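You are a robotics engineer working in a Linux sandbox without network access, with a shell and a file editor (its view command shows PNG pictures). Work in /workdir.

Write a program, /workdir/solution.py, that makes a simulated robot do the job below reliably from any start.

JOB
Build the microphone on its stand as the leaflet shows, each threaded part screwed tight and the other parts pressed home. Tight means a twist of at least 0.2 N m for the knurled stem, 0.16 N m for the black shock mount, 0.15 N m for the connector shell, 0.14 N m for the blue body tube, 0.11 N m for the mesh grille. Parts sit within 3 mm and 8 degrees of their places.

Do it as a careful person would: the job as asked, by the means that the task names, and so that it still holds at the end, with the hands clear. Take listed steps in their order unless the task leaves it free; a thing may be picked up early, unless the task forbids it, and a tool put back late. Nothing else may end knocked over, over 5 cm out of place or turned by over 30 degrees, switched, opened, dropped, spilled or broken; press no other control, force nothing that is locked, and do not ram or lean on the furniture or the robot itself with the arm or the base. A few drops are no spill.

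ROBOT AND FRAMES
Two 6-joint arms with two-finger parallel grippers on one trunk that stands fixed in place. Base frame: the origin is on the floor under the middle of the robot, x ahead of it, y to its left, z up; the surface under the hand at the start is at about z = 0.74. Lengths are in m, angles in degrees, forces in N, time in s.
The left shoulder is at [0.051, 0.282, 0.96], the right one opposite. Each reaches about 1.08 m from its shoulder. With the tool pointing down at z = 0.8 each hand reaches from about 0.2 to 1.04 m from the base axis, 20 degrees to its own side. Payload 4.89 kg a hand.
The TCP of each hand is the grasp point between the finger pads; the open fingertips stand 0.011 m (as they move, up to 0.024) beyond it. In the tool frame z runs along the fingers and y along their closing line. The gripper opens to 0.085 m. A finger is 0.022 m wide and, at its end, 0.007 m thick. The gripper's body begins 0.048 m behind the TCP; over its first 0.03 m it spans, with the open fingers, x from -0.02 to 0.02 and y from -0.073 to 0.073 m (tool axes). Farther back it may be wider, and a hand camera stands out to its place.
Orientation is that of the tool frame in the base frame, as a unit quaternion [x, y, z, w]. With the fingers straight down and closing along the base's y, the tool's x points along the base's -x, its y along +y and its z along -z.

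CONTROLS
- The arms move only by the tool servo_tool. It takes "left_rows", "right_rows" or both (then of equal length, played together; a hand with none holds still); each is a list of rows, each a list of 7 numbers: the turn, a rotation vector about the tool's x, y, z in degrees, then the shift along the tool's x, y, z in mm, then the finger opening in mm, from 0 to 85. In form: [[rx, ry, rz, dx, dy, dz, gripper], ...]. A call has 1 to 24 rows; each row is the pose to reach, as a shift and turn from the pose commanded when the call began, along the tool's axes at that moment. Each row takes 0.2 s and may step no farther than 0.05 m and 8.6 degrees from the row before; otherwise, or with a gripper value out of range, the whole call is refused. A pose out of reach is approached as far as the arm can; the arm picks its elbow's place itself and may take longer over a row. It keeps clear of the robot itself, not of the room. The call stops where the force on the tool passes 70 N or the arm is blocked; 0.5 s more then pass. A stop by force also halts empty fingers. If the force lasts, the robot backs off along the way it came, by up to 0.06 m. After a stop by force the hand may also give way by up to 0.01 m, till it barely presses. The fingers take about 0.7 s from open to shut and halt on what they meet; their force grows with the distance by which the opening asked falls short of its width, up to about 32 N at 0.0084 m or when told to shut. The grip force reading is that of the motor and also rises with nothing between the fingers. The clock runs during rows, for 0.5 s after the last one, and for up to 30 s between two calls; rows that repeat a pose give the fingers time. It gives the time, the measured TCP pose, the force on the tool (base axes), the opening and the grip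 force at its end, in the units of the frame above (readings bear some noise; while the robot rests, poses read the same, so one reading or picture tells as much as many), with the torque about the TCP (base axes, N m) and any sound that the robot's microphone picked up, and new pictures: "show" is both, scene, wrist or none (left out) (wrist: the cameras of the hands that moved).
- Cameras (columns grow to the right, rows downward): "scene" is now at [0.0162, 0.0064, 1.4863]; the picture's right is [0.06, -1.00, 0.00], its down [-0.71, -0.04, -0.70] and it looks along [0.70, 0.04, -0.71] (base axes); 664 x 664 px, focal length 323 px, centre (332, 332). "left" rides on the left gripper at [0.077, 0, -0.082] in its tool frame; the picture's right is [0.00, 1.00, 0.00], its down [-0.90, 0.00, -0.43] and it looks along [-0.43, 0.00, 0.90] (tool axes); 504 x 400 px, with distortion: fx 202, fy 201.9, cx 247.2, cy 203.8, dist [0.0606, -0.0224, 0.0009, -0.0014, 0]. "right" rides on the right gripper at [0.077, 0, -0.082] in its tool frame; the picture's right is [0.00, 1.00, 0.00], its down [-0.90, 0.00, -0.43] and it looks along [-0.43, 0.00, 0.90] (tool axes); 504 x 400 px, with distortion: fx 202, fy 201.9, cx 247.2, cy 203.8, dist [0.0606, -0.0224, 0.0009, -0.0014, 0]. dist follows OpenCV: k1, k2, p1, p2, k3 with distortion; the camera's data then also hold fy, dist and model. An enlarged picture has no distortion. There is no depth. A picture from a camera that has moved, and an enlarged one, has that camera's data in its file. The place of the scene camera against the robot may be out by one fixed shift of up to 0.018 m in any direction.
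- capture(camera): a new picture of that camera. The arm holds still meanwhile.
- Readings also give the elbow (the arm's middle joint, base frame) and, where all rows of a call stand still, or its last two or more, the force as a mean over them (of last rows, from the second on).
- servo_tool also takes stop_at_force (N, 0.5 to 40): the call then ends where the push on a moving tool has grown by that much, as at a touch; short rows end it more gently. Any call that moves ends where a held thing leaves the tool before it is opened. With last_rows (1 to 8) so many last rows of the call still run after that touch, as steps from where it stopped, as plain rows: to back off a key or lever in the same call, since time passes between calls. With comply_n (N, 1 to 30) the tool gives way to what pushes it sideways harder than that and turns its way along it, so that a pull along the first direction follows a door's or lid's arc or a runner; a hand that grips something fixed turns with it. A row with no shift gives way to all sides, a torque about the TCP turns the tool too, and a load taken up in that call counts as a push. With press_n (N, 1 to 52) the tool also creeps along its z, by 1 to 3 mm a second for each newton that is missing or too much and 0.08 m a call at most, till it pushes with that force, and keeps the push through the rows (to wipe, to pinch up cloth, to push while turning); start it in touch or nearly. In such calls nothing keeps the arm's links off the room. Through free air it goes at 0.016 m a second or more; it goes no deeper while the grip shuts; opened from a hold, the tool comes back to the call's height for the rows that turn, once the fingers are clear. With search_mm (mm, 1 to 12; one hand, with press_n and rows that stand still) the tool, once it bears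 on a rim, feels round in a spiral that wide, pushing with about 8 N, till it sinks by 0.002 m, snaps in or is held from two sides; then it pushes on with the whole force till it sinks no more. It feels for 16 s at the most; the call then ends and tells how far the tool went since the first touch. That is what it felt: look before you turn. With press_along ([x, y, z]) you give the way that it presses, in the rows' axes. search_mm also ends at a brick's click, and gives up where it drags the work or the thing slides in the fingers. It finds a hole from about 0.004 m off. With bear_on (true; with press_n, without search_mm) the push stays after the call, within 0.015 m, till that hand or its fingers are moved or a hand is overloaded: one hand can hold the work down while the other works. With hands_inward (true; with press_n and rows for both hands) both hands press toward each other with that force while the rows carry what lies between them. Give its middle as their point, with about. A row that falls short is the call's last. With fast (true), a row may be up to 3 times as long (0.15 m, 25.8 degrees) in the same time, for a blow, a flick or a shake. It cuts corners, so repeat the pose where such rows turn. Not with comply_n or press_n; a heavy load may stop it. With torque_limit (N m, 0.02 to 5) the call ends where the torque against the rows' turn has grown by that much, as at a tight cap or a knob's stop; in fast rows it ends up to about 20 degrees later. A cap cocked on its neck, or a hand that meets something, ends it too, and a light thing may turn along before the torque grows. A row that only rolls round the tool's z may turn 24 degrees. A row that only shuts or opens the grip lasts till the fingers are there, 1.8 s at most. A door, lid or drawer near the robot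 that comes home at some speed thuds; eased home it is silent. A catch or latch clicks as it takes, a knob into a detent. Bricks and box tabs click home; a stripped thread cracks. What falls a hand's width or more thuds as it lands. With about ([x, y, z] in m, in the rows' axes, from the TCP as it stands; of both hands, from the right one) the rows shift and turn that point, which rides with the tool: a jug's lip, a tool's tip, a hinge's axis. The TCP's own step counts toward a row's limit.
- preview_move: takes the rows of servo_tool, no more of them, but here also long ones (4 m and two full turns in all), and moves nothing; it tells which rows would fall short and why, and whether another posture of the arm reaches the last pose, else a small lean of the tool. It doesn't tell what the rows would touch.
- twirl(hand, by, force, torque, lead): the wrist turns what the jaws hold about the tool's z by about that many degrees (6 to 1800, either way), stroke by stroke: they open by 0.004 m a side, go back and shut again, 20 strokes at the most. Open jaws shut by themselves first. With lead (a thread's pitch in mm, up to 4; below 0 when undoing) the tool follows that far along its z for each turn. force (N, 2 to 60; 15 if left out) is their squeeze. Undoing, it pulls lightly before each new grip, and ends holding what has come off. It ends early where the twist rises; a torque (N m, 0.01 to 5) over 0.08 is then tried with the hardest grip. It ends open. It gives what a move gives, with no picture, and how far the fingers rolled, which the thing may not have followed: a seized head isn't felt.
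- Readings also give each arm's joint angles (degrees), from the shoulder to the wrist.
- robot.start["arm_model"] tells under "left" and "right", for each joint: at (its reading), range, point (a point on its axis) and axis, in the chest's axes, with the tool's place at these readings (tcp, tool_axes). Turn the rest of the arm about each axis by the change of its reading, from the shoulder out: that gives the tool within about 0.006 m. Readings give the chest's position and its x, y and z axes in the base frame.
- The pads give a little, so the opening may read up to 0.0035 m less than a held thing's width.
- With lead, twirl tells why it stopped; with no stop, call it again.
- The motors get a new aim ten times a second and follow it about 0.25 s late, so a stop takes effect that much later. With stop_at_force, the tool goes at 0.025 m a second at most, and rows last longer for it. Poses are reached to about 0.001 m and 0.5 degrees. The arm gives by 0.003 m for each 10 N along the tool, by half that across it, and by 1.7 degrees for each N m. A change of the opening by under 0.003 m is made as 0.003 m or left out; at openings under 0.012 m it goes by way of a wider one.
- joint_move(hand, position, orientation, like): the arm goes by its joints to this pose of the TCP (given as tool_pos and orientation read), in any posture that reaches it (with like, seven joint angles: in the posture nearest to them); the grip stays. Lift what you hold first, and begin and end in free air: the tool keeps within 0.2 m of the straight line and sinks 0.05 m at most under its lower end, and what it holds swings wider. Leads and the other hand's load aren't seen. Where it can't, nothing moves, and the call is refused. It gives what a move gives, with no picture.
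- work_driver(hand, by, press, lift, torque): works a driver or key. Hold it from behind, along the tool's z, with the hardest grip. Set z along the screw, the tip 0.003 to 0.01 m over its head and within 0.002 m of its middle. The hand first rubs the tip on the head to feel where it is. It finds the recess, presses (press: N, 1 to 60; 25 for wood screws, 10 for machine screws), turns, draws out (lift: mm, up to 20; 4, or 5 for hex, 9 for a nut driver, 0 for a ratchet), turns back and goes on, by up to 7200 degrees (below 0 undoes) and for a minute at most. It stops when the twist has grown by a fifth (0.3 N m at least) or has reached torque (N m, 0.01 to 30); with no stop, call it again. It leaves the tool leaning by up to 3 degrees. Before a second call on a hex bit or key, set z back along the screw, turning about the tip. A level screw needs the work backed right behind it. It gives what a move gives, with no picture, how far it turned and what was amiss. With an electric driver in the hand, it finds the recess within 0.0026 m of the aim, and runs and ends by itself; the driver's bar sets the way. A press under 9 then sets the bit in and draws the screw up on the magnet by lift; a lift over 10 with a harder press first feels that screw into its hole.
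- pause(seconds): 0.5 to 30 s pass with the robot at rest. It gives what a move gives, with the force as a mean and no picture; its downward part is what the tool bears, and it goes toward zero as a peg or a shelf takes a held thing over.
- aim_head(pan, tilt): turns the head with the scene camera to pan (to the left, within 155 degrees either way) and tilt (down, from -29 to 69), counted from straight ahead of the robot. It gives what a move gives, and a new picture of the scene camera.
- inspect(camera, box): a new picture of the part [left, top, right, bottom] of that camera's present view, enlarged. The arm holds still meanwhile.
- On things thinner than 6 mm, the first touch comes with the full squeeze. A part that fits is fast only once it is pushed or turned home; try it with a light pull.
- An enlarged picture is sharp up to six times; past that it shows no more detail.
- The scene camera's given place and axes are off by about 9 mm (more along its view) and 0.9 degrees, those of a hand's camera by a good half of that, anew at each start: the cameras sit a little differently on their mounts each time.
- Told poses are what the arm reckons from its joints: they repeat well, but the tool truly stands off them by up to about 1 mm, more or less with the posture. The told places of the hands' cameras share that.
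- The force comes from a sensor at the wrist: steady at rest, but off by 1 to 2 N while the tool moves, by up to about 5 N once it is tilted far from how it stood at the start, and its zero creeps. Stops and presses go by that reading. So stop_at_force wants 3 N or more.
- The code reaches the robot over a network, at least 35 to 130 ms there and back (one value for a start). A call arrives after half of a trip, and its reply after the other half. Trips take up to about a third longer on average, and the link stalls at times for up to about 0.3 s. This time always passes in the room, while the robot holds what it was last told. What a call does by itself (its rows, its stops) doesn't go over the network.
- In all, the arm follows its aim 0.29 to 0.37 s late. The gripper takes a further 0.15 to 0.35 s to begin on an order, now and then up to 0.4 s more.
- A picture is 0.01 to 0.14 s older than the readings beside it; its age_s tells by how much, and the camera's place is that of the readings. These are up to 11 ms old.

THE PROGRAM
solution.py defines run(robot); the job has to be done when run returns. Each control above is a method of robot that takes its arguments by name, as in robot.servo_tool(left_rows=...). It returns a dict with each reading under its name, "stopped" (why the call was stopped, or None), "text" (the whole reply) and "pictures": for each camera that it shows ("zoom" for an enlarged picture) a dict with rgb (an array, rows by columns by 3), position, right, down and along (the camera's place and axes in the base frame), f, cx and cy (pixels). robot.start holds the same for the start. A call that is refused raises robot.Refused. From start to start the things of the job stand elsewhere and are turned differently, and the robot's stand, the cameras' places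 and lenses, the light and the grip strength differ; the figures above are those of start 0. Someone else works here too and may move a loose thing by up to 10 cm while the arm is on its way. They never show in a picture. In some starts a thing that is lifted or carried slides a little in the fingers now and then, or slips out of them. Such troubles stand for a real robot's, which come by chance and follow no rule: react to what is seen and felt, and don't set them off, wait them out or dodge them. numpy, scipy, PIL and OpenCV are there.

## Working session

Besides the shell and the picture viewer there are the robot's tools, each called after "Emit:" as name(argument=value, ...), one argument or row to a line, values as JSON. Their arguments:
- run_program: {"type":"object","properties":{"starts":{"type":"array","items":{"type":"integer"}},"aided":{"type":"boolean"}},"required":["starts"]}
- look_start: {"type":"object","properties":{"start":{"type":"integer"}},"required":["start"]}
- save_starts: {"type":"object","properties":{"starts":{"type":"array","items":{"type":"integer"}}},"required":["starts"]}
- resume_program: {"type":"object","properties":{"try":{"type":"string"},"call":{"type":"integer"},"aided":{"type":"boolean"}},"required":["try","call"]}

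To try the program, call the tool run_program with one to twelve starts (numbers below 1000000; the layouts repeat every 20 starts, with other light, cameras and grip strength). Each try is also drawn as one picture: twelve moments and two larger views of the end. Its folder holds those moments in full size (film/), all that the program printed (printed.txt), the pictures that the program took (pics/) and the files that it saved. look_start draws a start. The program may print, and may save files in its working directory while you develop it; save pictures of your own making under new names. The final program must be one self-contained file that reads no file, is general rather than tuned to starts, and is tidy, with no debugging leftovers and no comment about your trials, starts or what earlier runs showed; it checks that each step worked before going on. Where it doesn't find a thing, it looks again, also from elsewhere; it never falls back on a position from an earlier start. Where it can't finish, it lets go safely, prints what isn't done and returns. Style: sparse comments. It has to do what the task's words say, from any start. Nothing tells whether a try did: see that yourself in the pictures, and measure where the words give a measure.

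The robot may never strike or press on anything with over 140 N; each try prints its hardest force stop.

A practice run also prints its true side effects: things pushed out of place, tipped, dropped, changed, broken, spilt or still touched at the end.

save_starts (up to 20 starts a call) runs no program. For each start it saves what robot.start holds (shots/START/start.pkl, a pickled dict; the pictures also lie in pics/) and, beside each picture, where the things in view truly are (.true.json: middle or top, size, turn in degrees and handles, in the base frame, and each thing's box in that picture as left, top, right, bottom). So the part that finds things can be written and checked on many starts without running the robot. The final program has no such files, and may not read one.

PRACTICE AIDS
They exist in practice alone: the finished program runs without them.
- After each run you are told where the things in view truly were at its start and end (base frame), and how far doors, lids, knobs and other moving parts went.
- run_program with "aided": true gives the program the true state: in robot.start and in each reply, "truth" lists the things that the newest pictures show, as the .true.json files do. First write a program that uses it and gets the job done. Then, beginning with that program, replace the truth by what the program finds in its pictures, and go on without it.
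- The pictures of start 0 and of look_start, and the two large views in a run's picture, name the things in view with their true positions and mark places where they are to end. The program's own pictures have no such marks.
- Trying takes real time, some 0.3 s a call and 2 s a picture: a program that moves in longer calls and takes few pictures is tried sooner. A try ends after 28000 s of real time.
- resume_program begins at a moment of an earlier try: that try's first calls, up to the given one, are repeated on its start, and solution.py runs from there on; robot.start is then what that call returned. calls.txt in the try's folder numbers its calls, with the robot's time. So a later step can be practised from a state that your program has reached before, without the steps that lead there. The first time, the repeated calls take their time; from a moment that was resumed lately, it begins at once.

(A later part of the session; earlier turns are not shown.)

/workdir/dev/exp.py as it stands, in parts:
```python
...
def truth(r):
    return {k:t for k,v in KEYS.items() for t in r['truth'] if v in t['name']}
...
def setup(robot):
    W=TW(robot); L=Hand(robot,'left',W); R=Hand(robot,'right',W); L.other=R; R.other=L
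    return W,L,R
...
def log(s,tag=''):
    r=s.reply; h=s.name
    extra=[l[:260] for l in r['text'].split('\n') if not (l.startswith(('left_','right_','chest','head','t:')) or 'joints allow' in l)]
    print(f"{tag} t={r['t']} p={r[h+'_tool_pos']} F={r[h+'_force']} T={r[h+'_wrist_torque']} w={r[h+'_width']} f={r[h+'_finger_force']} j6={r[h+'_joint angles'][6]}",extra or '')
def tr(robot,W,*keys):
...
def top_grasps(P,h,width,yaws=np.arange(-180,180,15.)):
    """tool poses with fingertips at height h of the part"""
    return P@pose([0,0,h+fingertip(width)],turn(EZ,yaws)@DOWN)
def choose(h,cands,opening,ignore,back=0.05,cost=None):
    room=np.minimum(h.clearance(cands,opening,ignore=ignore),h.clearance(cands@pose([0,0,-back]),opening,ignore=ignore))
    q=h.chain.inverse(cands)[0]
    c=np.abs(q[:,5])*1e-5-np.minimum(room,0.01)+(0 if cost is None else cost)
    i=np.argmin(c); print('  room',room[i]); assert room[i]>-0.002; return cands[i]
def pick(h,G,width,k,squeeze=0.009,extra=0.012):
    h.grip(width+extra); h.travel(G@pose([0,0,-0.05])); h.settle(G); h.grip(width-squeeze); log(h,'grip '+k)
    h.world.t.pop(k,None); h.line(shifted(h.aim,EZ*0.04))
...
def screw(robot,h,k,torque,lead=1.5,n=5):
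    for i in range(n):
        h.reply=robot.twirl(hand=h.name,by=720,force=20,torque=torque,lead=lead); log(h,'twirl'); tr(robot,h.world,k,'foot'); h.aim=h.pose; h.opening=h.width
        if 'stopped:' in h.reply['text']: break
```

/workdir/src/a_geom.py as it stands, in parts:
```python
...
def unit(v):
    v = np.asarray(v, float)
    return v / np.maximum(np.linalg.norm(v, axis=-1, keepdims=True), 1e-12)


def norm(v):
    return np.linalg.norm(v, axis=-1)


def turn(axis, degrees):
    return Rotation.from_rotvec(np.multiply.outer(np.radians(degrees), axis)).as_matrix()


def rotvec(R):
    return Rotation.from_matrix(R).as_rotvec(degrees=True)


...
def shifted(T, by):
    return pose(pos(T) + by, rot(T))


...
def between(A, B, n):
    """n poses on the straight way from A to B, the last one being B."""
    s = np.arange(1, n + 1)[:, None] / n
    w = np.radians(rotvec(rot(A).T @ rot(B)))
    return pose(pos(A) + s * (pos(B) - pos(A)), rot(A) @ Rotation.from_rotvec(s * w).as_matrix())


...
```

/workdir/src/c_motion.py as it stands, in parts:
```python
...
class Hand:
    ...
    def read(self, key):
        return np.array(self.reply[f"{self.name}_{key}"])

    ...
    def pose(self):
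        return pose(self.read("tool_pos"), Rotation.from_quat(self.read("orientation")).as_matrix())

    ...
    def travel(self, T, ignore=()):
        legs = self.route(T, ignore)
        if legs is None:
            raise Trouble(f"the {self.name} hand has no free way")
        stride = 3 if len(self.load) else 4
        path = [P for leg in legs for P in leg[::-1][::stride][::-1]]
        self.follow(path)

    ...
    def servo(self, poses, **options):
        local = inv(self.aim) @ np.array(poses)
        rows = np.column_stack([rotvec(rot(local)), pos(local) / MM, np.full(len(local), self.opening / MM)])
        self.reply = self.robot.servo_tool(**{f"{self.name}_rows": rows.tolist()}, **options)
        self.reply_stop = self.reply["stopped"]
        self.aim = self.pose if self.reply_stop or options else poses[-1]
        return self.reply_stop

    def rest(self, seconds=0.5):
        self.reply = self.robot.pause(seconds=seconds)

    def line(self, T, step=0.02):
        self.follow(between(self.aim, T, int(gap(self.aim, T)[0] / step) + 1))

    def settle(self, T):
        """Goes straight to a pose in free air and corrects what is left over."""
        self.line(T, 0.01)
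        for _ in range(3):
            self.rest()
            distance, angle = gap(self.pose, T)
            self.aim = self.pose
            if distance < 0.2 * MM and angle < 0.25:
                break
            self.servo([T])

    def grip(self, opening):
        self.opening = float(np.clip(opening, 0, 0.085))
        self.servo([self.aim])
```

Emit:
resume_program(
  try="009_start18",
  call=76,
  aided=true,
)

```text
start 18: the program ran to its end; ended at 515 s after 169 calls; force stops 0; side effects: none; picture: runs/010_start18/film.png
truly, at the start (base frame, m): heavy round stand foot middle [0.584, -0.002, 0.772], turned -90.0 degrees; red rubber damper middle [0.401, -0.035, 0.757], turned 9.0 degrees; knurled stem middle [0.562, 0.279, 0.765], turned -149.0 degrees; black shock mount middle [0.478, 0.254, 0.767], turned -167.0 degrees; connector shell middle [0.496, 0.352, 0.774], turned 5.0 degrees; copper output transformer middle [0.61, 0.348, 0.764], turned 25.0 degrees; green circuit board middle [0.425, -0.35, 0.757], turned -72.0 degrees; blue body tube middle [0.578, -0.161, 0.776], turned 96.0 degrees; cream capsule deck middle [0.719, -0.333, 0.766], turned -37.0 degrees; gold microphone capsule middle [0.58, -0.308, 0.758], turned 107.0 degrees; mesh grille middle [0.632, -0.365, 0.777], turned -175.0 degrees; pop screen middle [0.467, -0.301, 0.878], turned -90.0 degrees; microphone work board middle [0.659, -0.002, 0.754], turned -90.0 degrees; microphone leaflet middle [0.82, -0.003, 0.885], turned -90.0 degrees
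truly, at the end (base frame, m): heavy round stand foot middle [0.584, -0.002, 0.772], turned -90.0 degrees; red rubber damper middle [0.585, -0.002, 0.777], turned 1.0 degrees; knurled stem middle [0.584, -0.002, 0.801], turned 14.0 degrees; black shock mount middle [0.584, -0.002, 0.826], turned -167.0 degrees; connector shell middle [0.584, -0.002, 0.85], turned -118.0 degrees; copper output transformer middle [0.59, -0.002, 0.882], turned 33.0 degrees; green circuit board middle [0.424, -0.35, 0.757], turned -73.0 degrees; blue body tube middle [0.575, -0.161, 0.776], turned -177.0 degrees; cream capsule deck middle [0.719, -0.334, 0.766], turned -37.0 degrees; gold microphone capsule middle [0.581, -0.308, 0.758], turned 108.0 degrees; mesh grille middle [0.632, -0.362, 0.777], turned 99.0 degrees; pop screen middle [0.467, -0.301, 0.878], turned -90.0 degrees; microphone work board middle [0.659, -0.002, 0.754], turned -90.0 degrees; microphone leaflet middle [0.82, -0.003, 0.885], turned -90.0 degrees
57], 4.0, 14, [0.829, 0.885])
twirl t=467.5 p=[0.5816, -0.003, 0.8742] F=[-0.7, 0.5, -0.2] T=[-0.06, -0.09, 0.01] w=0.07 f=0.0 j6=-18.2 ['fingers rolled: 120.0', 'strokes: 4', 'stopped: the twist at the wrist rose to the torque asked for']
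   truth shell ([0.583, -0.005, 0.857], -120.0, 12, [0.83, 0.884])
   truth foot ([0.584, -0.002, 0.772], -90.0, 0, [0.752, 0.793])
   truth shell ([0.583, -0.005, 0.857], -120.0, 12, [0.83, 0.884])
   truth transformer ([0.61, 0.348, 0.764], 25.0, 0, [0.752, 0.777])
  room 0.0035458333740043813
grip transformer t=481.6 p=[0.6099, 0.3476, 0.7772] F=[-0.5, 0.6, 0.2] T=[-0.07, -0.08, 0.01] w=0.0337 f=29.5 j6=-6.9 
   truth transformer ([0.61, 0.347, 0.804], 25.0, 0, [0.792, 0.817])
   truth transformer ([0.584, -0.002, 0.9], 26.0, 0, [0.887, 0.912])
CALL 153
touch t=495.8 p=[0.5842, -0.0022, 0.9035] F=[-1.3, -0.6, -0.3] T=[0.11, -0.16, 0.02] w=0.0337 f=30.0 j6=27.5 ["stopped in row 13 (left hand): the force on the tool changed by as much as was asked; the commanded pose now lies on the row's line, as far along as the tool got"]
   truth transformer ([0.584, -0.002, 0.891], 26.0, 0, [0.878, 0.903])
search t=501.9 p=[0.5862, -0.0007, 0.8974] F=[0.1, 0.1, 0.6] T=[0.01, -0.04, 0.0] w=0.0337 f=30.0 j6=27.3 ['the left tool went since the first touch: [0.0014, 0.0014, -0.0055]', 'stopped in row 3 (left hand): it sank and bears again, or is held from two sides; the commanded pose is now the measured one']
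   truth transformer ([0.586, -0.001, 0.885], 26.0, 1, [0.872, 0.898])
press5 t=503.8 p=[0.5863, -0.0007, 0.8974] F=[-1.0, 0.5, 4.3] T=[0.01, -0.05, 0.01] w=0.0337 f=30.2 j6=27.3 
   truth transformer ([0.586, -0.001, 0.885], 26.0, 1, [0.872, 0.897])
press10 t=505.7 p=[0.5863, -0.0008, 0.8973] F=[-2.2, 1.5, 10.8] T=[0.02, 0.02, 0.0] w=0.0337 f=30.4 j6=27.3 
   truth transformer ([0.586, -0.001, 0.885], 26.0, 1, [0.872, 0.897])
press15 t=507.6 p=[0.5866, -0.0008, 0.8972] F=[-2.7, 2.1, 15.1] T=[0.02, 0.07, 0.0] w=0.0337 f=30.0 j6=27.3 
   truth transformer ([0.586, -0.001, 0.885], 26.0, 2, [0.872, 0.898])
press20 t=509.5 p=[0.5881, -0.0007, 0.8959] F=[0.9, 1.6, 17.9] T=[0.05, -0.06, 0.01] w=0.0337 f=30.4 j6=27.3 
   truth transformer ([0.588, -0.001, 0.884], 27.0, 10, [0.868, 0.9])
press30 t=511.4 p=[0.5879, -0.0013, 0.8864] F=[-1.2, 0.8, 27.9] T=[0.11, -0.09, -0.04] w=0.0333 f=29.9 j6=27.3 
   truth transformer ([0.589, -0.002, 0.881], 32.0, 23, [0.861, 0.902])
   truth transformer ([0.59, -0.002, 0.882], 33.0, 28, [0.86, 0.904])
```

```bash
cd /workdir && sed 's/the commanded pose[^"]*//; s/the force on the tool changed by as much as was asked/TOUCH/' runs/010_start18/printed.txt | head -42
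```

```text
   tz0 -0.05
   probe [(-1.0, -0.01), (-2.0, -0.14), (-3.0, -0.03), (-4.0, -0.12), (-5.0, 0.01), (-6.0, -0.01), (-7.0, -0.13), (-8.0, -0.05), (-9.0, 0.01), (-10.0, 0.02), (-11.0, -0.02), (-12.0, -0.1), (-13.0, 0.05), (-14.0, -0.02)]
   truth stem ([0.584, -0.002, 0.801], 30.0, 0, [0.782, 0.82])
   tz0 -0.07
   probe [(1.0, -0.04), (2.0, 0.13), (3.0, 0.08), (4.0, -0.01), (5.0, 0.1), (6.0, -0.02), (7.0, 0.14), (8.0, 0.01), (9.0, 0.2), (10.0, 0.01), (11.0, 0.13), (12.0, 0.04), (13.0, 0.06), (14.0, 0.13)]
   truth stem ([0.584, -0.002, 0.801], 19.0, 0, [0.782, 0.82])
twirl t=289.5 p=[0.5832, -0.0012, 0.8117] F=[-0.6, 0.9, -0.7] T=[-0.14, -0.07, -0.01] w=0.0383 f=0.0 j6=-29.2 ['fingers rolled: 7.0', 'strokes: 2', 'stopped: the twist at the wrist rose to the torque asked for']
   truth stem ([0.584, -0.002, 0.801], 15.0, 0, [0.782, 0.82])
   truth foot ([0.584, -0.002, 0.772], -90.0, 0, [0.752, 0.793])
   truth mount ([0.478, 0.254, 0.767], -167.0, 0, [0.752, 0.783])
  room 0.020356367902064874
grip mount t=303.6 p=[0.4783, 0.2545, 0.7928] F=[-0.7, 0.4, -0.3] T=[-0.03, -0.12, -0.02] w=0.0531 f=18.9 j6=3.8 
   truth mount ([0.478, 0.254, 0.807], -166.0, 0, [0.792, 0.823])
   truth mount ([0.584, -0.002, 0.839], -166.0, 0, [0.823, 0.855])
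CALL 91
touch t=317.2 p=[0.584, -0.0016, 0.8542] F=[-1.2, 0.7, 0.4] T=[-0.05, -0.15, 0.01] w=0.0531 f=18.2 j6=27.5 ["stopped in row 12 (left hand): TOUCH; "]
   truth mount ([0.584, -0.002, 0.829], -165.0, 0, [0.813, 0.844])
search t=323.3 p=[0.5841, -0.0017, 0.8535] F=[-0.2, 1.7, 0.1] T=[-0.11, -0.04, 0.01] w=0.0531 f=18.6 j6=27.2 ['the left tool went since the first touch: [0.0, -0.0001, -0.0006]', 'stopped in row 3 (left hand): it sank and bears again, or is held from two sides; 
   truth mount ([0.584, -0.002, 0.829], -165.0, 0, [0.813, 0.844])
twirl t=366.0 p=[0.5829, -0.0018, 0.8521] F=[-0.9, 0.4, -0.3] T=[-0.04, -0.14, 0.0] w=0.0663 f=0.1 j6=-152.8 ['fingers rolled: 720.0', 'strokes: 5']
   truth mount ([0.584, -0.002, 0.827], -165.0, 0, [0.811, 0.842])
   truth foot ([0.584, -0.002, 0.772], -90.0, 0, [0.752, 0.793])
twirl t=402.7 p=[0.5837, -0.002, 0.8526] F=[-1.4, 0.2, -0.6] T=[-0.03, -0.2, 0.01] w=0.0663 f=0.1 j6=-91.4 ['fingers rolled: 307.0', 'strokes: 4', 'stopped: the twist at the wrist rose to the torque asked for']
   truth mount ([0.584, -0.002, 0.826], -165.0, 0, [0.81, 0.841])
   truth foot ([0.584, -0.002, 0.772], -90.0, 0, [0.752, 0.793])
   truth shell ([0.496, 0.352, 0.774], 5.0, 0, [0.752, 0.796])
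  room 0.018408542482283408
grip shell t=420.8 p=[0.4965, 0.3521, 0.7902] F=[-0.7, 0.2, 0.2] T=[0.16, -0.08, -0.01] w=0.0472 f=33.0 j6=6.2 
   truth shell ([0.495, 0.352, 0.814], 5.0, 1, [0.791, 0.836])
   truth shell ([0.584, -0.002, 0.866], 5.0, 1, [0.844, 0.888])
CALL 123
touch t=435.2 p=[0.5839, -0.0018, 0.879] F=[-0.5, 0.3, 0.4] T=[-0.03, -0.12, 0.01] w=0.0472 f=32.6 j6=42.2 ["stopped in row 6 (left hand): TOUCH; "]
   truth shell ([0.583, -0.002, 0.863], 5.0, 1, [0.84, 0.885])
search t=440.1 p=[0.5882, -0.0005, 0.8728] F=[-1.6, 0.0, 1.3] T=[-0.01, -0.16, 0.04] w=0.0469 f=32.2 j6=43.4 ['the left tool went since the first touch: [0.0038, 0.0013, -0.0058]', 'stopped in row 3 (left hand): it sank and bears again, or is held from two sides; 
   truth shell ([0.588, -0.001, 0.857], 4.0, 14, [0.829, 0.885])
twirl t=467.5 p=[0.5816, -0.003, 0.8742] F=[-0.7, 0.5, -0.2] T=[-0.06, -0.09, 0.01] w=0.07 f=0.0 j6=-18.2 ['fingers rolled: 120.0', 'strokes: 4', 'stopped: the twist at the wrist rose to the torque asked for']
   truth shell ([0.583, -0.005, 0.857], -120.0, 12, [0.83, 0.884])
   truth foot ([0.584, -0.002, 0.772], -90.0, 0, [0.752, 0.793])
   truth shell ([0.583, -0.005, 0.857], -120.0, 12, [0.83, 0.884])
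   truth transformer ([0.61, 0.348, 0.764], 25.0, 0, [0.752, 0.777])
  room 0.0035458333740043813
grip transformer t=481.6 p=[0.6099, 0.3476, 0.7772] F=[-0.5, 0.6, 0.2] T=[-0.07, -0.08, 0.01] w=0.0337 f=29.5 j6=-6.9 
```

```bash
cd /workdir
cat >> dev/exp.py <<'EOF'
def resume(robot,start):
    robot.start['truth']=robot.capture(camera='scene')['truth']
    s=pickle.load(open(f'/workdir/shots/{start}/start.pkl','rb'))
    if 'arm_model' not in robot.start: print('no arm model at resume'); robot.start['arm_model']=s['arm_model']
    W,L,R=setup(robot)
    for h in (L,R):
        if h.read('finger_force')>5: h.opening=max(0,h.width-h.read('finger_force')/32*.0084)
    return W,L,R
def scan(h,X,dirs,offs,depth,f=3):
    for d in dirs:
        out=[]
        for o in offs:
            T=shifted(X,d*o*MM); h.settle(T); p0=pos(h.pose)
            st=h.servo(between(h.aim,shifted(T,-EZ*depth),int(min(24,depth/0.0003))),stop_at_force=f); h.rest()
            p=pos(h.pose); out.append(f"{o:+.2f}: dxy=({(p[0]-pos(X)[0])/MM:+.1f},{(p[1]-pos(X)[1])/MM:+.1f}) dz={(p[2]-pos(X)[2])/MM:.1f} F={h.force} {'S' if st else ''}")
            h.aim=h.pose; h.line(shifted(h.aim,EZ*(pos(X)[2]-p[2])))
        print('\n'.join(out)); print()
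def stair(robot,h,k,width,limits,sign=1):
    h.grip(width-.012); h.rest(); 
    for lim in limits:
        T=h.aim; j0=h.read('joint angles')[6]
        st=h.servo([T@pose(R=turn(EZ,sign*a)) for a in np.arange(1,25)*1.0],torque_limit=lim); tz=h.read('wrist_torque')[2]
        t=truth(robot.capture(camera='scene'))
        print(f"lim {lim} stopped={bool(st)} dj={h.read('joint angles')[6]-j0:.1f} tz={tz} yaw={t.get(k,{}).get('yaw')} z={t.get(k,{}).get('foot_top_z')} foot={t['foot']['yaw']} f={h.read('finger_force')}",[l for l in h.reply['text'].split('\n') if 'sound' in l or 'heard' in l])
        h.grip(width+.008); h.aim=h.pose; h.servo([h.aim@pose(R=turn(EZ,-sign*abs(h.read('joint angles')[6]-j0)*s)) for s in (.33,.66,1)]); h.grip(width-.012)
EOF
cat > solution.py <<'EOF'
import sys; sys.path.insert(0,'/workdir/dev')
from exp import *
def run(robot):
    W,L,R=resume(robot,18); F=np.array([.584,-.002,.752])
    log(L); X=pose([.5840,-.0018,.8812],rot(L.aim))
    scan(L,X,[EX,EY],np.arange(-1.5,1.6,.25),.005)
    tr(robot,W,'shell')
EOF
grep -n "" runs/010_start18/calls.txt | sed -n '1,3p;192,202p'
```

```text
1:1 2.7 s servo_tool
2:2 3.9 s servo_tool
3:3 6.2 s servo_tool
192:192 428.9 s pause
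193:193 429.7 s servo_tool
194:194 430.7 s pause
195:195 431.6 s servo_tool
196:196 432.6 s pause
197:197 433.4 s servo_tool
198:198 433.5 s capture
199:199 435.2 s servo_tool
200:200 435.2 s capture
201:201 440.1 s servo_tool
202:202 440.2 s capture
```

Emit:
resume_program(
  try="010_start18",
  call=198,
  aided=true,
)

```text
start 18: the program ran to its end; ended at 718 s after 252 calls; force stops 0; side effects: studio mic shell is still touched; picture: runs/011_start18/film.png
truly, at the start (base frame, m): heavy round stand foot middle [0.584, -0.002, 0.772], turned -90.0 degrees; red rubber damper middle [0.401, -0.035, 0.757], turned 9.0 degrees; knurled stem middle [0.562, 0.279, 0.765], turned -149.0 degrees; black shock mount middle [0.478, 0.254, 0.767], turned -167.0 degrees; connector shell middle [0.496, 0.352, 0.774], turned 5.0 degrees; copper output transformer middle [0.61, 0.348, 0.764], turned 25.0 degrees; green circuit board middle [0.425, -0.35, 0.757], turned -72.0 degrees; blue body tube middle [0.578, -0.161, 0.776], turned 96.0 degrees; cream capsule deck middle [0.719, -0.333, 0.766], turned -37.0 degrees; gold microphone capsule middle [0.58, -0.308, 0.758], turned 107.0 degrees; mesh grille middle [0.632, -0.365, 0.777], turned -175.0 degrees; pop screen middle [0.467, -0.301, 0.878], turned -90.0 degrees; microphone work board middle [0.659, -0.002, 0.754], turned -90.0 degrees; microphone leaflet middle [0.82, -0.003, 0.885], turned -90.0 degrees
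truly, at the end (base frame, m): heavy round stand foot middle [0.584, -0.002, 0.772], turned -90.0 degrees; red rubber damper middle [0.585, -0.002, 0.777], turned 1.0 degrees; knurled stem middle [0.584, -0.002, 0.801], turned 14.0 degrees; black shock mount middle [0.584, -0.002, 0.826], turned -164.0 degrees; connector shell middle [0.583, -0.001, 0.865], turned 4.0 degrees; copper output transformer middle [0.61, 0.348, 0.764], turned 25.0 degrees; green circuit board middle [0.424, -0.35, 0.757], turned -73.0 degrees; blue body tube middle [0.575, -0.161, 0.776], turned -177.0 degrees; cream capsule deck middle [0.719, -0.334, 0.766], turned -37.0 degrees; gold microphone capsule middle [0.581, -0.308, 0.758], turned 108.0 degrees; mesh grille middle [0.632, -0.362, 0.777], turned 99.0 degrees; pop screen middle [0.467, -0.301, 0.878], turned -90.0 degrees; microphone work board middle [0.659, -0.002, 0.754], turned -90.0 degrees; microphone leaflet middle [0.82, -0.003, 0.885], turned -90.0 degrees
 t=433.5 p=[0.5842, -0.0019, 0.8821] F=[-0.7, -0.3, -1.1] T=[0.05, -0.12, 0.0] w=0.0472 f=33.1 j6=42.2 ['taken']
-1.50: dxy=(-1.8,-0.1) dz=-1.8 F=[-0.8  0.8  0. ] S
-1.25: dxy=(-1.5,-0.3) dz=-2.0 F=[-0.8  0.2 -0.4] S
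-1.00: dxy=(-1.6,-0.4) dz=-1.8 F=[-0.7  0.8 -0.1] S
-0.75: dxy=(-0.6,+0.7) dz=-1.7 F=[-0.8  0.4 -0.1] S
-0.50: dxy=(+0.2,-0.5) dz=-1.9 F=[-1.1  0.5 -0.6] S
-0.25: dxy=(+0.2,+0.4) dz=-5.2 F=[-1.3  0.2 -1.3] 
+0.00: dxy=(+0.1,-0.9) dz=-1.8 F=[-1.1 -0.3 -0.4] S
+0.25: dxy=(+0.1,+0.1) dz=-4.8 F=[-1.   0.6 -1. ] 
+0.50: dxy=(+1.2,+0.0) dz=-1.8 F=[-0.5  0.6 -0.9] S
+0.75: dxy=(+0.1,+0.2) dz=-5.6 F=[-0.4 -0.1 -1.9] 
+1.00: dxy=(+0.1,-0.3) dz=-5.5 F=[-0.8  0.3 -0.7] 
+1.25: dxy=(+0.4,-0.3) dz=-2.0 F=[ 0.   0.3 -1. ] S
+1.50: dxy=(+0.7,+0.5) dz=-4.4 F=[-0.6  0.3 -1.1] 

-1.50: dxy=(+0.0,-1.7) dz=-2.0 F=[-0.8 -0.1 -1.1] S
-1.25: dxy=(+0.2,-0.8) dz=-1.8 F=[-0.4  0.1 -0.3] S
-1.00: dxy=(-0.1,-2.1) dz=-1.9 F=[-1.   0.7 -0.5] S
-0.75: dxy=(-0.2,-1.2) dz=-2.1 F=[-1.3  0.  -0.8] S
-0.50: dxy=(+0.0,+0.0) dz=-2.1 F=[-0.8 -0.2  0.3] S
-0.25: dxy=(+0.8,-0.5) dz=-1.9 F=[-1.4  0.  -0.1] S
+0.00: dxy=(-0.2,+0.3) dz=-5.4 F=[-0.8 -0.3 -1.3] 
+0.25: dxy=(+0.2,+0.1) dz=-5.0 F=[-1.2 -0.2 -1.2] 
+0.50: dxy=(+0.0,-0.1) dz=-5.0 F=[-0.2  0.2 -0.5] 
+0.75: dxy=(+0.1,+1.1) dz=-1.7 F=[-0.3  0.2 -0.6] S
+1.00: dxy=(+0.1,+1.1) dz=-1.7 F=[-0.6  0.2 -1.2] S
+1.25: dxy=(+0.1,+0.9) dz=-1.7 F=[-0.2  0.8  0.1] S
+1.50: dxy=(+0.0,+1.1) dz=-1.7 F=[-0.5 -0.2  0.3] S

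   truth shell ([0.583, -0.001, 0.865], 4.0, 1, [0.843, 0.887])
```

```bash
cd /workdir && cat > solution.py <<'EOF'
import sys; sys.path.insert(0,'/workdir/dev')
from exp import *
def run(robot):
    W,L,R=setup(robot)
    X=pose([.584,0,.88],DOWN); L.travel(X)
    def rep(tag): 
        print(tag,'cmd',((pos(L.aim)-pos(X))/MM).round(2),'err',((pos(L.pose)-pos(L.aim))/MM).round(1),rotvec(rot(L.pose)@rot(L.aim).T).round(2))
    rep('arrive')
    for i in range(5): L.rest(); rep('rest')
    for i in range(3): L.servo([L.aim]); rep('hold')
    for i in range(8): L.servo([shifted(L.aim,EX*.25*MM)]); rep('step')
    for i in range(3): L.rest(1); rep('rest')
    for i in range(8): L.servo([shifted(L.aim,-EX*.25*MM)]); rep('step')
    for i in range(8): L.servo([shifted(L.aim,EY*.25*MM)]); rep('step')
    for i in range(3):
        L.servo(between(L.aim,shifted(L.aim,-EZ*.004),12)); rep('down'); L.rest(); rep('rest')
        L.servo(between(L.aim,shifted(L.aim,EZ*.004),2)); rep('up'); L.rest(); rep('rest')
EOF
```

```text
(no output)
```

Emit:
run_program(
  starts=[18],
  aided=true,
)

```text
start 18: the program ran to its end; ended at 53 s after 48 calls; force stops 0; side effects: none; picture: runs/012_start18/film.png
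truly, at the start (base frame, m): heavy round stand foot middle [0.584, -0.002, 0.772], turned -90.0 degrees; red rubber damper middle [0.401, -0.035, 0.757], turned 9.0 degrees; knurled stem middle [0.562, 0.279, 0.765], turned -149.0 degrees; black shock mount middle [0.478, 0.254, 0.767], turned -167.0 degrees; connector shell middle [0.496, 0.352, 0.774], turned 5.0 degrees; copper output transformer middle [0.61, 0.348, 0.764], turned 25.0 degrees; green circuit board middle [0.425, -0.35, 0.757], turned -72.0 degrees; blue body tube middle [0.578, -0.161, 0.776], turned 96.0 degrees; cream capsule deck middle [0.719, -0.333, 0.766], turned -37.0 degrees; gold microphone capsule middle [0.58, -0.308, 0.758], turned 107.0 degrees; mesh grille middle [0.632, -0.365, 0.777], turned -175.0 degrees; pop screen middle [0.467, -0.301, 0.878], turned -90.0 degrees; microphone work board middle [0.659, -0.002, 0.754], turned -90.0 degrees; microphone leaflet middle [0.82, -0.003, 0.885], turned -90.0 degrees
truly, at the end (base frame, m): heavy round stand foot middle [0.584, -0.002, 0.772], turned -90.0 degrees; red rubber damper middle [0.401, -0.035, 0.757], turned 9.0 degrees; knurled stem middle [0.562, 0.279, 0.765], turned -149.0 degrees; black shock mount middle [0.478, 0.254, 0.767], turned -167.0 degrees; connector shell middle [0.496, 0.352, 0.774], turned 5.0 degrees; copper output transformer middle [0.61, 0.348, 0.764], turned 25.0 degrees; green circuit board middle [0.425, -0.35, 0.757], turned -72.0 degrees; blue body tube middle [0.578, -0.161, 0.776], turned 96.0 degrees; cream capsule deck middle [0.719, -0.333, 0.766], turned -37.0 degrees; gold microphone capsule middle [0.58, -0.308, 0.758], turned 107.0 degrees; mesh grille middle [0.632, -0.365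, 0.777], turned -175.0 degrees; pop screen middle [0.467, -0.301, 0.878], turned -90.0 degrees; microphone work board middle [0.659, -0.002, 0.754], turned -90.0 degrees; microphone leaflet middle [0.82, -0.003, 0.885], turned -90.0 degrees
rr [-0.1 -0.2 -0.2] [0.   0.   0.11]
rest cmd [0. 0. 0.] err [-0.1 -0.2 -0.2] [0.   0.   0.11]
rest cmd [0. 0. 0.] err [-0.1 -0.2 -0.2] [0. 0. 0.]
rest cmd [0. 0. 0.] err [-0.1 -0.2 -0.2] [0. 0. 0.]
hold cmd [0. 0. 0.] err [-0.1 -0.2 -0.2] [0.   0.   0.11]
hold cmd [0. 0. 0.] err [-0.1 -0.2 -0.2] [0.   0.   0.11]
hold cmd [0. 0. 0.] err [-0.1 -0.2 -0.2] [0. 0. 0.]
step cmd [0.25 0.   0.  ] err [-0.3 -0.2 -0.2] [0. 0. 0.]
step cmd [0.5 0.  0. ] err [-0.6 -0.2 -0.2] [0.   0.   0.11]
step cmd [0.75 0.   0.  ] err [ 0.2 -0.2 -0.2] [0. 0. 0.]
step cmd [1. 0. 0.] err [-0.2 -0.3 -0.3] [0. 0. 0.]
step cmd [1.25 0.   0.  ] err [-0.4 -0.3 -0.3] [0. 0. 0.]
step cmd [1.5 0.  0. ] err [-0.7 -0.2 -0.3] [0. 0. 0.]
step cmd [1.75 0.   0.  ] err [-0.9 -0.2 -0.3] [0. 0. 0.]
step cmd [2. 0. 0.] err [ 0.2 -0.3 -0.1] [0. 0. 0.]
rest cmd [2. 0. 0.] err [ 0.1 -0.3 -0.1] [0. 0. 0.]
rest cmd [2. 0. 0.] err [ 0.1 -0.3 -0.1] [0. 0. 0.]
rest cmd [2. 0. 0.] err [ 0.1 -0.3 -0.1] [0. 0. 0.]
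step cmd [1.75 0.   0.  ] err [ 0.4 -0.3 -0.1] [0. 0. 0.]
step cmd [1.5 0.  0. ] err [-0.5 -0.3 -0.1] [0. 0. 0.]
step cmd [1.25 0.   0.  ] err [-0.1 -0.3  0. ] [0. 0. 0.]
step cmd [1. 0. 0.] err [ 0.1 -0.3  0. ] [0. 0. 0.]
step cmd [0.75 0.   0.  ] err [ 0.4 -0.4  0. ] [0. 0. 0.]
step cmd [0.5 0.  0. ] err [ 0.6 -0.3  0. ] [0. 0. 0.]
step cmd [0.25 0.   0.  ] err [-0.4 -0.3 -0.2] [0. 0. 0.]
step cmd [0. 0. 0.] err [-0.1 -0.3 -0.1] [0. 0. 0.]
step cmd [0.   0.25 0.  ] err [-0.1 -0.5 -0.1] [0. 0. 0.]
step cmd [0.  0.5 0. ] err [-0.1 -0.8 -0.1] [0. 0. 0.]
step cmd [0.   0.75 0.  ] err [-0.1 -1.  -0.1] [0. 0. 0.]
step cmd [0. 1. 0.] err [ 0.  -0.2 -0.1] [0. 0. 0.]
step cmd [0.   1.25 0.  ] err [ 0.  -0.4  0. ] [0. 0. 0.]
step cmd [0.  1.5 0. ] err [ 0.  -0.7  0. ] [0. 0. 0.]
step cmd [0.   1.75 0.  ] err [ 0. -1.  0.] [0. 0. 0.]
step cmd [0. 2. 0.] err [ 0.  -1.2  0. ] [0. 0. 0.]
down cmd [ 0.  2. -4.] err [ 0.2 -0.4  0. ] [0. 0. 0.]
rest cmd [ 0.  2. -4.] err [ 0.1 -0.4 -0.1] [0. 0. 0.]
up cmd [0. 2. 0.] err [-0.1 -1.2  0. ] [0. 0. 0.]
rest cmd [0. 2. 0.] err [ 0.  -1.2  0. ] [0. 0. 0.]
down cmd [ 0.  2. -4.] err [ 0.1 -0.2  0.1] [0. 0. 0.]
rest cmd [ 0.  2. -4.] err [ 0.1 -0.2  0.1] [0. 0. 0.]
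up cmd [0. 2. 0.] err [ 0.1 -0.3  0.4] [0. 0. 0.]
rest cmd [0. 2. 0.] err [ 0.1 -0.4  0.4] [0. 0. 0.]
down cmd [ 0.  2. -4.] err [ 0.  -0.5  0.2] [0. 0. 0.]
rest cmd [ 0.  2. -4.] err [ 0.  -0.5  0.2] [0. 0. 0.]
up cmd [0. 2. 0.] err [-0.1 -0.2  0.4] [0. 0. 0.]
rest cmd [0. 2. 0.] err [ 0.  -0.2  0.4] [0. 0. 0.]
```

```bash
cd /workdir && cat > solution.py <<'EOF'
import sys; sys.path.insert(0,'/workdir/dev')
from exp import *
def run(robot):
    W,L,R=setup(robot); rng=np.random.default_rng(0)
    X=pose([.584,0,.88],DOWN); L.travel(X)
    for name,back,n1,n2 in (('a',(3,3,5),2,0),('b',(3,3,5),6,0),('c',(3,3,5),6,8),('d',(0,4,3),8,8),('e',(0,10,5),4,8),('f',(6,-6,5),10,8),('g',(0,0,5),3,8),('h',(0,2,5),10,0)):
        E=[]
        for i in range(8):
            T=shifted(X,np.append(rng.uniform(-1,1,2),0)*MM)
            A=shifted(T,np.array(back)*MM); B=shifted(T,EZ*(2*MM if n2 else 0))
            L.servo([A,A]+list(between(A,B,n1))+(list(between(B,T,n2)) if n2 else [])); L.rest()
            E.append(np.append((pos(L.pose)-pos(T))/MM,rotvec(rot(L.pose)@rot(T).T)))
        E=np.array(E); print(name,back,n1,n2,'mean',E.mean(0).round(2),'std',E.std(0).round(2))
EOF
```

```text
(no output)
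```

Emit:
run_program(
  starts=[18,3],
  aided=true,
)

```text
start 18: the program ran to its end; ended at 277 s after 129 calls; force stops 0; side effects: none; picture: runs/013_start18/film.png
truly, at the start (base frame, m): heavy round stand foot middle [0.584, -0.002, 0.772], turned -90.0 degrees; red rubber damper middle [0.401, -0.035, 0.757], turned 9.0 degrees; knurled stem middle [0.562, 0.279, 0.765], turned -149.0 degrees; black shock mount middle [0.478, 0.254, 0.767], turned -167.0 degrees; connector shell middle [0.496, 0.352, 0.774], turned 5.0 degrees; copper output transformer middle [0.61, 0.348, 0.764], turned 25.0 degrees; green circuit board middle [0.425, -0.35, 0.757], turned -72.0 degrees; blue body tube middle [0.578, -0.161, 0.776], turned 96.0 degrees; cream capsule deck middle [0.719, -0.333, 0.766], turned -37.0 degrees; gold microphone capsule middle [0.58, -0.308, 0.758], turned 107.0 degrees; mesh grille middle [0.632, -0.365, 0.777], turned -175.0 degrees; pop screen middle [0.467, -0.301, 0.878], turned -90.0 degrees; microphone work board middle [0.659, -0.002, 0.754], turned -90.0 degrees; microphone leaflet middle [0.82, -0.003, 0.885], turned -90.0 degrees
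truly, at the end (base frame, m): heavy round stand foot middle [0.584, -0.002, 0.772], turned -90.0 degrees; red rubber damper middle [0.401, -0.035, 0.757], turned 9.0 degrees; knurled stem middle [0.562, 0.279, 0.765], turned -149.0 degrees; black shock mount middle [0.478, 0.254, 0.767], turned -167.0 degrees; connector shell middle [0.496, 0.352, 0.774], turned 5.0 degrees; copper output transformer middle [0.61, 0.348, 0.764], turned 25.0 degrees; green circuit board middle [0.425, -0.35, 0.757], turned -72.0 degrees; blue body tube middle [0.578, -0.161, 0.776], turned 96.0 degrees; cream capsule deck middle [0.719, -0.333, 0.766], turned -37.0 degrees; gold microphone capsule middle [0.58, -0.308, 0.758], turned 107.0 degrees; mesh grille middle [0.632, -0.365, 0.777], turned -175.0 degrees; pop screen middle [0.467, -0.301, 0.878], turned -90.0 degrees; microphone work board middle [0.659, -0.002, 0.754], turned -90.0 degrees; microphone leaflet middle [0.82, -0.003, 0.885], turned -90.0 degrees
a (3, 3, 5) 2 0 mean [ 0.19 -0.44  0.27  0.    0.    0.  ] std [0.34 0.33 0.23 0.   0.   0.  ]
b (3, 3, 5) 6 0 mean [ 0.59 -0.47  0.14  0.    0.    0.  ] std [0.29 0.28 0.26 0.   0.   0.  ]
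c (3, 3, 5) 6 8 mean [ 0.11 -0.64  0.34  0.    0.    0.  ] std [0.33 0.15 0.3  0.   0.   0.  ]
d (0, 4, 3) 8 8 mean [ 0.12 -0.41  0.35  0.    0.    0.  ] std [0.25 0.3  0.24 0.   0.   0.  ]
e (0, 10, 5) 4 8 mean [ 0.17 -0.35  0.29  0.    0.    0.  ] std [0.42 0.33 0.39 0.   0.   0.  ]
f (6, -6, 5) 10 8 mean [ 0.06 -0.38  0.04  0.    0.    0.  ] std [0.15 0.23 0.26 0.   0.   0.  ]
g (0, 0, 5) 3 8 mean [ 0.   -0.73  0.27  0.    0.    0.  ] std [0.33 0.26 0.16 0.   0.   0.  ]
h (0, 2, 5) 10 0 mean [ 0.01 -0.47  0.05  0.    0.    0.  ] std [0.32 0.3  0.21 0.   0.   0.  ]

start 3: the program ran to its end; ended at 293 s after 129 calls; force stops 0; side effects: none; picture: runs/013_start3/film.png
truly, at the start (base frame, m): heavy round stand foot middle [0.51, 0.07, 0.772], turned -9.0 degrees; red rubber damper middle [0.702, 0.1, 0.757], turned -114.0 degrees; knurled stem middle [0.484, 0.395, 0.765], turned -157.0 degrees; black shock mount middle [0.601, 0.417, 0.767], turned -14.0 degrees; connector shell middle [0.665, 0.251, 0.774], turned -80.0 degrees; copper output transformer middle [0.578, 0.214, 0.764], turned 18.0 degrees; green circuit board middle [0.428, -0.075, 0.75], turned 46.0 degrees; blue body tube middle [0.596, -0.235, 0.776], turned 116.0 degrees; cream capsule deck middle [0.642, -0.17, 0.766], turned 164.0 degrees; gold microphone capsule middle [0.455, -0.171, 0.758], turned -5.0 degrees; mesh grille middle [0.733, -0.29, 0.777], turned 180.0 degrees; pop screen middle [0.513, -0.252, 0.878], turned -90.0 degrees; microphone work board middle [0.702, 0.049, 0.754], turned -90.0 degrees; microphone leaflet middle [0.864, 0.05, 0.885], turned -90.0 degrees
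truly, at the end (base frame, m): heavy round stand foot middle [0.51, 0.07, 0.772], turned -9.0 degrees; red rubber damper middle [0.702, 0.1, 0.757], turned -114.0 degrees; knurled stem middle [0.484, 0.395, 0.765], turned -157.0 degrees; black shock mount middle [0.601, 0.417, 0.767], turned -14.0 degrees; connector shell middle [0.665, 0.251, 0.774], turned -80.0 degrees; copper output transformer middle [0.578, 0.214, 0.764], turned 18.0 degrees; green circuit board middle [0.428, -0.075, 0.75], turned 46.0 degrees; blue body tube middle [0.596, -0.235, 0.776], turned 116.0 degrees; cream capsule deck middle [0.642, -0.17, 0.766], turned 164.0 degrees; gold microphone capsule middle [0.455, -0.171, 0.758], turned -5.0 degrees; mesh grille middle [0.733, -0.29, 0.777], turned 180.0 degrees; pop screen middle [0.513, -0.252, 0.878], turned -90.0 degrees; microphone work board middle [0.702, 0.049, 0.754], turned -90.0 degrees; microphone leaflet middle [0.864, 0.05, 0.885], turned -90.0 degrees
a (3, 3, 5) 2 0 mean [ 0.09 -0.03  0.01  0.   -0.11 -0.11] std [0.27 0.16 0.3  0.   0.   0.  ]
b (3, 3, 5) 6 0 mean [ 0.39  0.08 -0.16  0.   -0.11 -0.11] std [0.14 0.17 0.19 0.   0.   0.  ]
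c (3, 3, 5) 6 8 mean [ 0.32  0.07 -0.05  0.   -0.11 -0.11] std [0.23 0.33 0.31 0.   0.   0.  ]
d (0, 4, 3) 8 8 mean [ 0.46  0.19  0.    0.   -0.11 -0.11] std [0.28 0.32 0.36 0.   0.   0.  ]
e (0, 10, 5) 4 8 mean [ 0.29  0.13 -0.25  0.   -0.11 -0.11] std [0.15 0.24 0.23 0.   0.   0.  ]
f (6, -6, 5) 10 8 mean [ 0.07 -0.1  -0.09  0.   -0.11 -0.11] std [0.22 0.11 0.24 0.   0.   0.  ]
g (0, 0, 5) 3 8 mean [ 0.09 -0.07 -0.01  0.   -0.11 -0.11] std [0.25 0.27 0.35 0.   0.   0.  ]
h (0, 2, 5) 10 0 mean [-0.15 -0.08  0.14  0.   -0.11 -0.11] std [0.26 0.28 0.3  0.   0.   0.  ]
```

```bash
cd /workdir && python3 - <<'EOF'
import re
s=open('src/c_motion.py').read()
a=s.index("    def settle(self, T):"); b=s.index("    def grip(self")
s=s[:a]+'''    def settle(self, T):
        """Goes straight to a pose in free air, and takes out the drift between command and reading."""
        self.line(T, 0.01)
        self.rest()
        error = pos(self.pose) - pos(T)
        self.aim = pose(pos(T) + error * (0.5 if norm(error) < MM else 1), rot(self.pose))
        self.servo([T])

    def touch(self, way, step=0.3 * MM, force=3.0):
        """Shifts by a vector until the tool touches something, and tells whether it did."""
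        start, left = self.aim, norm(way)
        while left > 1e-6:
            part = min(left, 24 * step)
            goal = shifted(self.aim, unit(way) * part)
            if self.servo(between(self.aim, goal, int(np.ceil(part / step - 1e-6))), stop_at_force=force):
                if "commanded pose now lies on the row" in self.reply_stop:
                    self.aim = shifted(start, unit(way) * ((pos(self.pose) - pos(start)) @ unit(way)))
                return True
            self.aim, left = goal, left - part
        return False

'''+s[b:]
open('src/c_motion.py','w').write(s)
EOF
cat >> dev/exp.py <<'EOF'
def hop(h,X,sigma=.6,capture=.4,sunk=1.5,depth=4,tries=25):
    g=np.stack(np.meshgrid(*[np.arange(-3,3.01,.1)]*2,indexing='ij'),-1); belief=np.exp(-norm(g)**2/2/sigma**2)
    bias=np.zeros(2); rim=None
    for i in range(tries):
        sc=ndimage.gaussian_filter(belief,3); o=g.reshape(-1,2)[np.argmax(sc)]
        T=shifted(X,np.append(o-bias,1.5)*MM); up=shifted(h.aim,EZ*max(0,pos(T)[2]-pos(h.aim)[2]))
        h.servo([up,shifted(T,np.array([1.5,-1.5,1])*MM),T]); st=h.touch(-EZ*(1.5+depth)*MM); d=(pos(h.pose)-pos(X))/MM
        print('  hop',o.round(1),'landed',d.round(1),'S' if st else '',h.force)
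        if d[2]<-sunk: return True
        bias+=(d[:2]-o)/(i+2); belief*=1-.9/(1+np.exp((norm(g-d[:2])-capture)/.05))
    return False
def presses(robot,h,k,fs,**kw):
    for f in fs:
        h.servo([h.aim]*6,press_n=f,**kw); log(h,f'press{f}'); tr(robot,h.world,k)
EOF
cat > solution.py <<'EOF'
import sys; sys.path.insert(0,'/workdir/dev')
from exp import *
def run(robot):
    W,L,R=resume(robot,18); F=np.array([.584,-.002,.752])
    X=pose([.5843,-.0017,.8793],rot(L.aim)); hop(L,X); L.touch(-EZ*.012,step=.0005); log(L,'in'); tr(robot,W,'shell')
    screw(robot,L,'shell',.23); print('CALL',robot._n); L.line(shifted(L.aim,EZ*.06))
    c=np.array(W.t['transformer']['centre']); c[2]=.752
    G=choose(L,top_grasps(pose(c),.002,.034,np.array([25.,115,-65,-155])),.046,('transformer',)); pick(L,G,.034,'transformer')
    X=pose(F*[1,1,0]+[0,0,pos(G)[2]+.120],turn(EZ,-90-25)@rot(G)); L.travel(shifted(X,EZ*.02)); L.settle(shifted(X,EZ*.002)); tr(robot,W,'transformer','shell')
    for d in (EX,EY):
      for o in np.arange(-2,2.1,.4):
        T=shifted(X,d*o*MM+EZ*1.5*MM); up=shifted(L.aim,EZ*max(0,pos(T)[2]-pos(L.aim)[2])); L.servo([up,shifted(T,np.array([1.5,-1.5,1])*MM),T]); st=L.touch(-EZ*.006)
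        print(((pos(L.pose)-pos(X))/MM).round(1),st,L.force)
    hop(L,X,sunk=1); L.touch(-EZ*.012); log(L,'in')
    presses(robot,L,'transformer',(5,8,12,16,20,30))
    L.grip(.046); L.line(shifted(L.aim,EZ*.06)); tr(robot,W,'transformer')
EOF
```

```text
(no output)
```

Emit:
resume_program(
  try="010_start18",
  call=198,
  aided=true,
)

```text
start 18: the program ran to its end; ended at 698 s after 86 calls; force stops 0; side effects: none; picture: runs/014_start18/film.png
truly, at the start (base frame, m): heavy round stand foot middle [0.584, -0.002, 0.772], turned -90.0 degrees; red rubber damper middle [0.401, -0.035, 0.757], turned 9.0 degrees; knurled stem middle [0.562, 0.279, 0.765], turned -149.0 degrees; black shock mount middle [0.478, 0.254, 0.767], turned -167.0 degrees; connector shell middle [0.496, 0.352, 0.774], turned 5.0 degrees; copper output transformer middle [0.61, 0.348, 0.764], turned 25.0 degrees; green circuit board middle [0.425, -0.35, 0.757], turned -72.0 degrees; blue body tube middle [0.578, -0.161, 0.776], turned 96.0 degrees; cream capsule deck middle [0.719, -0.333, 0.766], turned -37.0 degrees; gold microphone capsule middle [0.58, -0.308, 0.758], turned 107.0 degrees; mesh grille middle [0.632, -0.365, 0.777], turned -175.0 degrees; pop screen middle [0.467, -0.301, 0.878], turned -90.0 degrees; microphone work board middle [0.659, -0.002, 0.754], turned -90.0 degrees; microphone leaflet middle [0.82, -0.003, 0.885], turned -90.0 degrees
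truly, at the end (base frame, m): heavy round stand foot middle [0.584, -0.002, 0.772], turned -90.0 degrees; red rubber damper middle [0.585, -0.002, 0.777], turned 1.0 degrees; knurled stem middle [0.584, -0.002, 0.801], turned 9.0 degrees; black shock mount middle [0.584, -0.002, 0.826], turned -172.0 degrees; connector shell middle [0.584, -0.002, 0.847], turned 2.0 degrees; copper output transformer middle [0.584, -0.002, 0.873], turned -90.0 degrees; green circuit board middle [0.424, -0.351, 0.757], turned -73.0 degrees; blue body tube middle [0.575, -0.161, 0.776], turned -177.0 degrees; cream capsule deck middle [0.719, -0.334, 0.766], turned -37.0 degrees; gold microphone capsule middle [0.581, -0.308, 0.758], turned 108.0 degrees; mesh grille middle [0.632, -0.362, 0.777], turned 99.0 degrees; pop screen middle [0.467, -0.301, 0.878], turned -90.0 degrees; microphone work board middle [0.659, -0.002, 0.754], turned -90.0 degrees; microphone leaflet middle [0.82, -0.003, 0.885], turned -90.0 degrees
6=18.7 
   truth transformer ([0.584, -0.002, 0.887], -90.0, 0, [0.874, 0.9])
   truth shell ([0.584, -0.002, 0.847], 2.0, 0, [0.825, 0.869])
[-2.4  0.4 -3.2] True [-1.3  0.4 -0.6]
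[-1.8 -0.2 -3.2] True [-1.   0.6  0.2]
[-0.7  0.2 -3.7] True [ 0.  0. -1.]
[-0.5  0.7 -3.7] True [-0.2  0.4  0.3]
[-0.4  0.4 -3.8] False [-0.2  1.6  1.3]
[-0.2  0.5 -3.7] True [-1.5  0.2  0.6]
[-0.3  0.8 -3.7] True [-0.6  0.8 -0.3]
[ 0.5 -0.5 -3.3] True [-1.   0.4  0. ]
[ 1.4  0.2 -3.3] True [-0.3  0.1  0.5]
[ 1.1  0.1 -3.3] True [-0.4 -0.5  0.5]
[ 2.1 -0.1 -3.3] True [-0.4 -0.3  0.3]
[-0.1 -2.  -3.3] True [-0.1 -0.1  0.5]
[-0.2 -1.9 -3.3] False [-1.1 -0.2  2.3]
[-0.4 -1.2 -3.2] False [-0.3 -0.1  2.4]
[-0.4 -1.  -3.3] True [-0.6  0.   0.6]
[ 0.1 -0.1 -3.5] True [-0.9 -0.5 -0.6]
[-0.2  0.2 -3.8] True [-0.7  0.7  0.4]
[-0.2  0.4 -4. ] False [-0.1  0.8  1. ]
[-0.2  0.4 -4.2] False [-0.5 -1.1  1.3]
[-0.5  0.8 -3.7] True [ 0.3 -2.7  0.5]
[-0.3  1.2 -3.8] True [-0.8  0.1  0. ]
[-0.4  1.1 -4. ] True [-0.4 -0.6  0.7]
  hop [0. 0.] landed [-0.3  0.1 -3.9]  [-1.4  1.5  0.1]
in t=682.9 p=[0.5837, -0.0016, 0.8931] F=[-1.0, 0.2, -0.6] T=[0.07, -0.15, 0.02] w=0.034 f=31.4 j6=-62.7 ["stopped in row 2 (left hand): the force on the tool changed by as much as was asked; the commanded pose now lies on the row's line, as far along as the tool got"]
press5 t=684.7 p=[0.5834, -0.0017, 0.8911] F=[-1.3, 0.7, 4.2] T=[0.05, -0.06, 0.0] w=0.034 f=32.2 j6=-62.8 
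   truth transformer ([0.584, -0.002, 0.879], -90.0, 2, [0.866, 0.892])
press8 t=686.6 p=[0.5837, -0.0016, 0.8902] F=[-2.3, 1.4, 8.5] T=[0.08, -0.01, 0.01] w=0.034 f=31.4 j6=-62.8 
   truth transformer ([0.584, -0.002, 0.879], -90.0, 2, [0.866, 0.892])
press12 t=688.5 p=[0.584, -0.0016, 0.8886] F=[-3.7, 2.0, 12.1] T=[0.11, -0.03, 0.01] w=0.034 f=32.0 j6=-62.8 
   truth transformer ([0.584, -0.002, 0.877], -90.0, 2, [0.864, 0.89])
press16 t=690.4 p=[0.5837, -0.0016, 0.8844] F=[-2.5, 2.0, 7.3] T=[0.02, -0.03, 0.02] w=0.034 f=32.0 j6=-62.8 ['heard: snap']
   truth transformer ([0.584, -0.002, 0.873], -90.0, 1, [0.86, 0.886])
press20 t=692.2 p=[0.5838, -0.0016, 0.8835] F=[-4.1, 3.9, 19.3] T=[-0.01, 0.17, 0.01] w=0.034 f=31.6 j6=-62.8 
   truth transformer ([0.584, -0.002, 0.873], -90.0, 0, [0.86, 0.885])
press30 t=694.1 p=[0.5838, -0.0016, 0.8834] F=[-6.4, 5.1, 29.6] T=[0.05, 0.21, 0.01] w=0.034 f=31.5 j6=-62.8 
   truth transformer ([0.584, -0.002, 0.873], -90.0, 0, [0.86, 0.885])
   truth transformer ([0.584, -0.002, 0.873], -90.0, 0, [0.86, 0.885])
```

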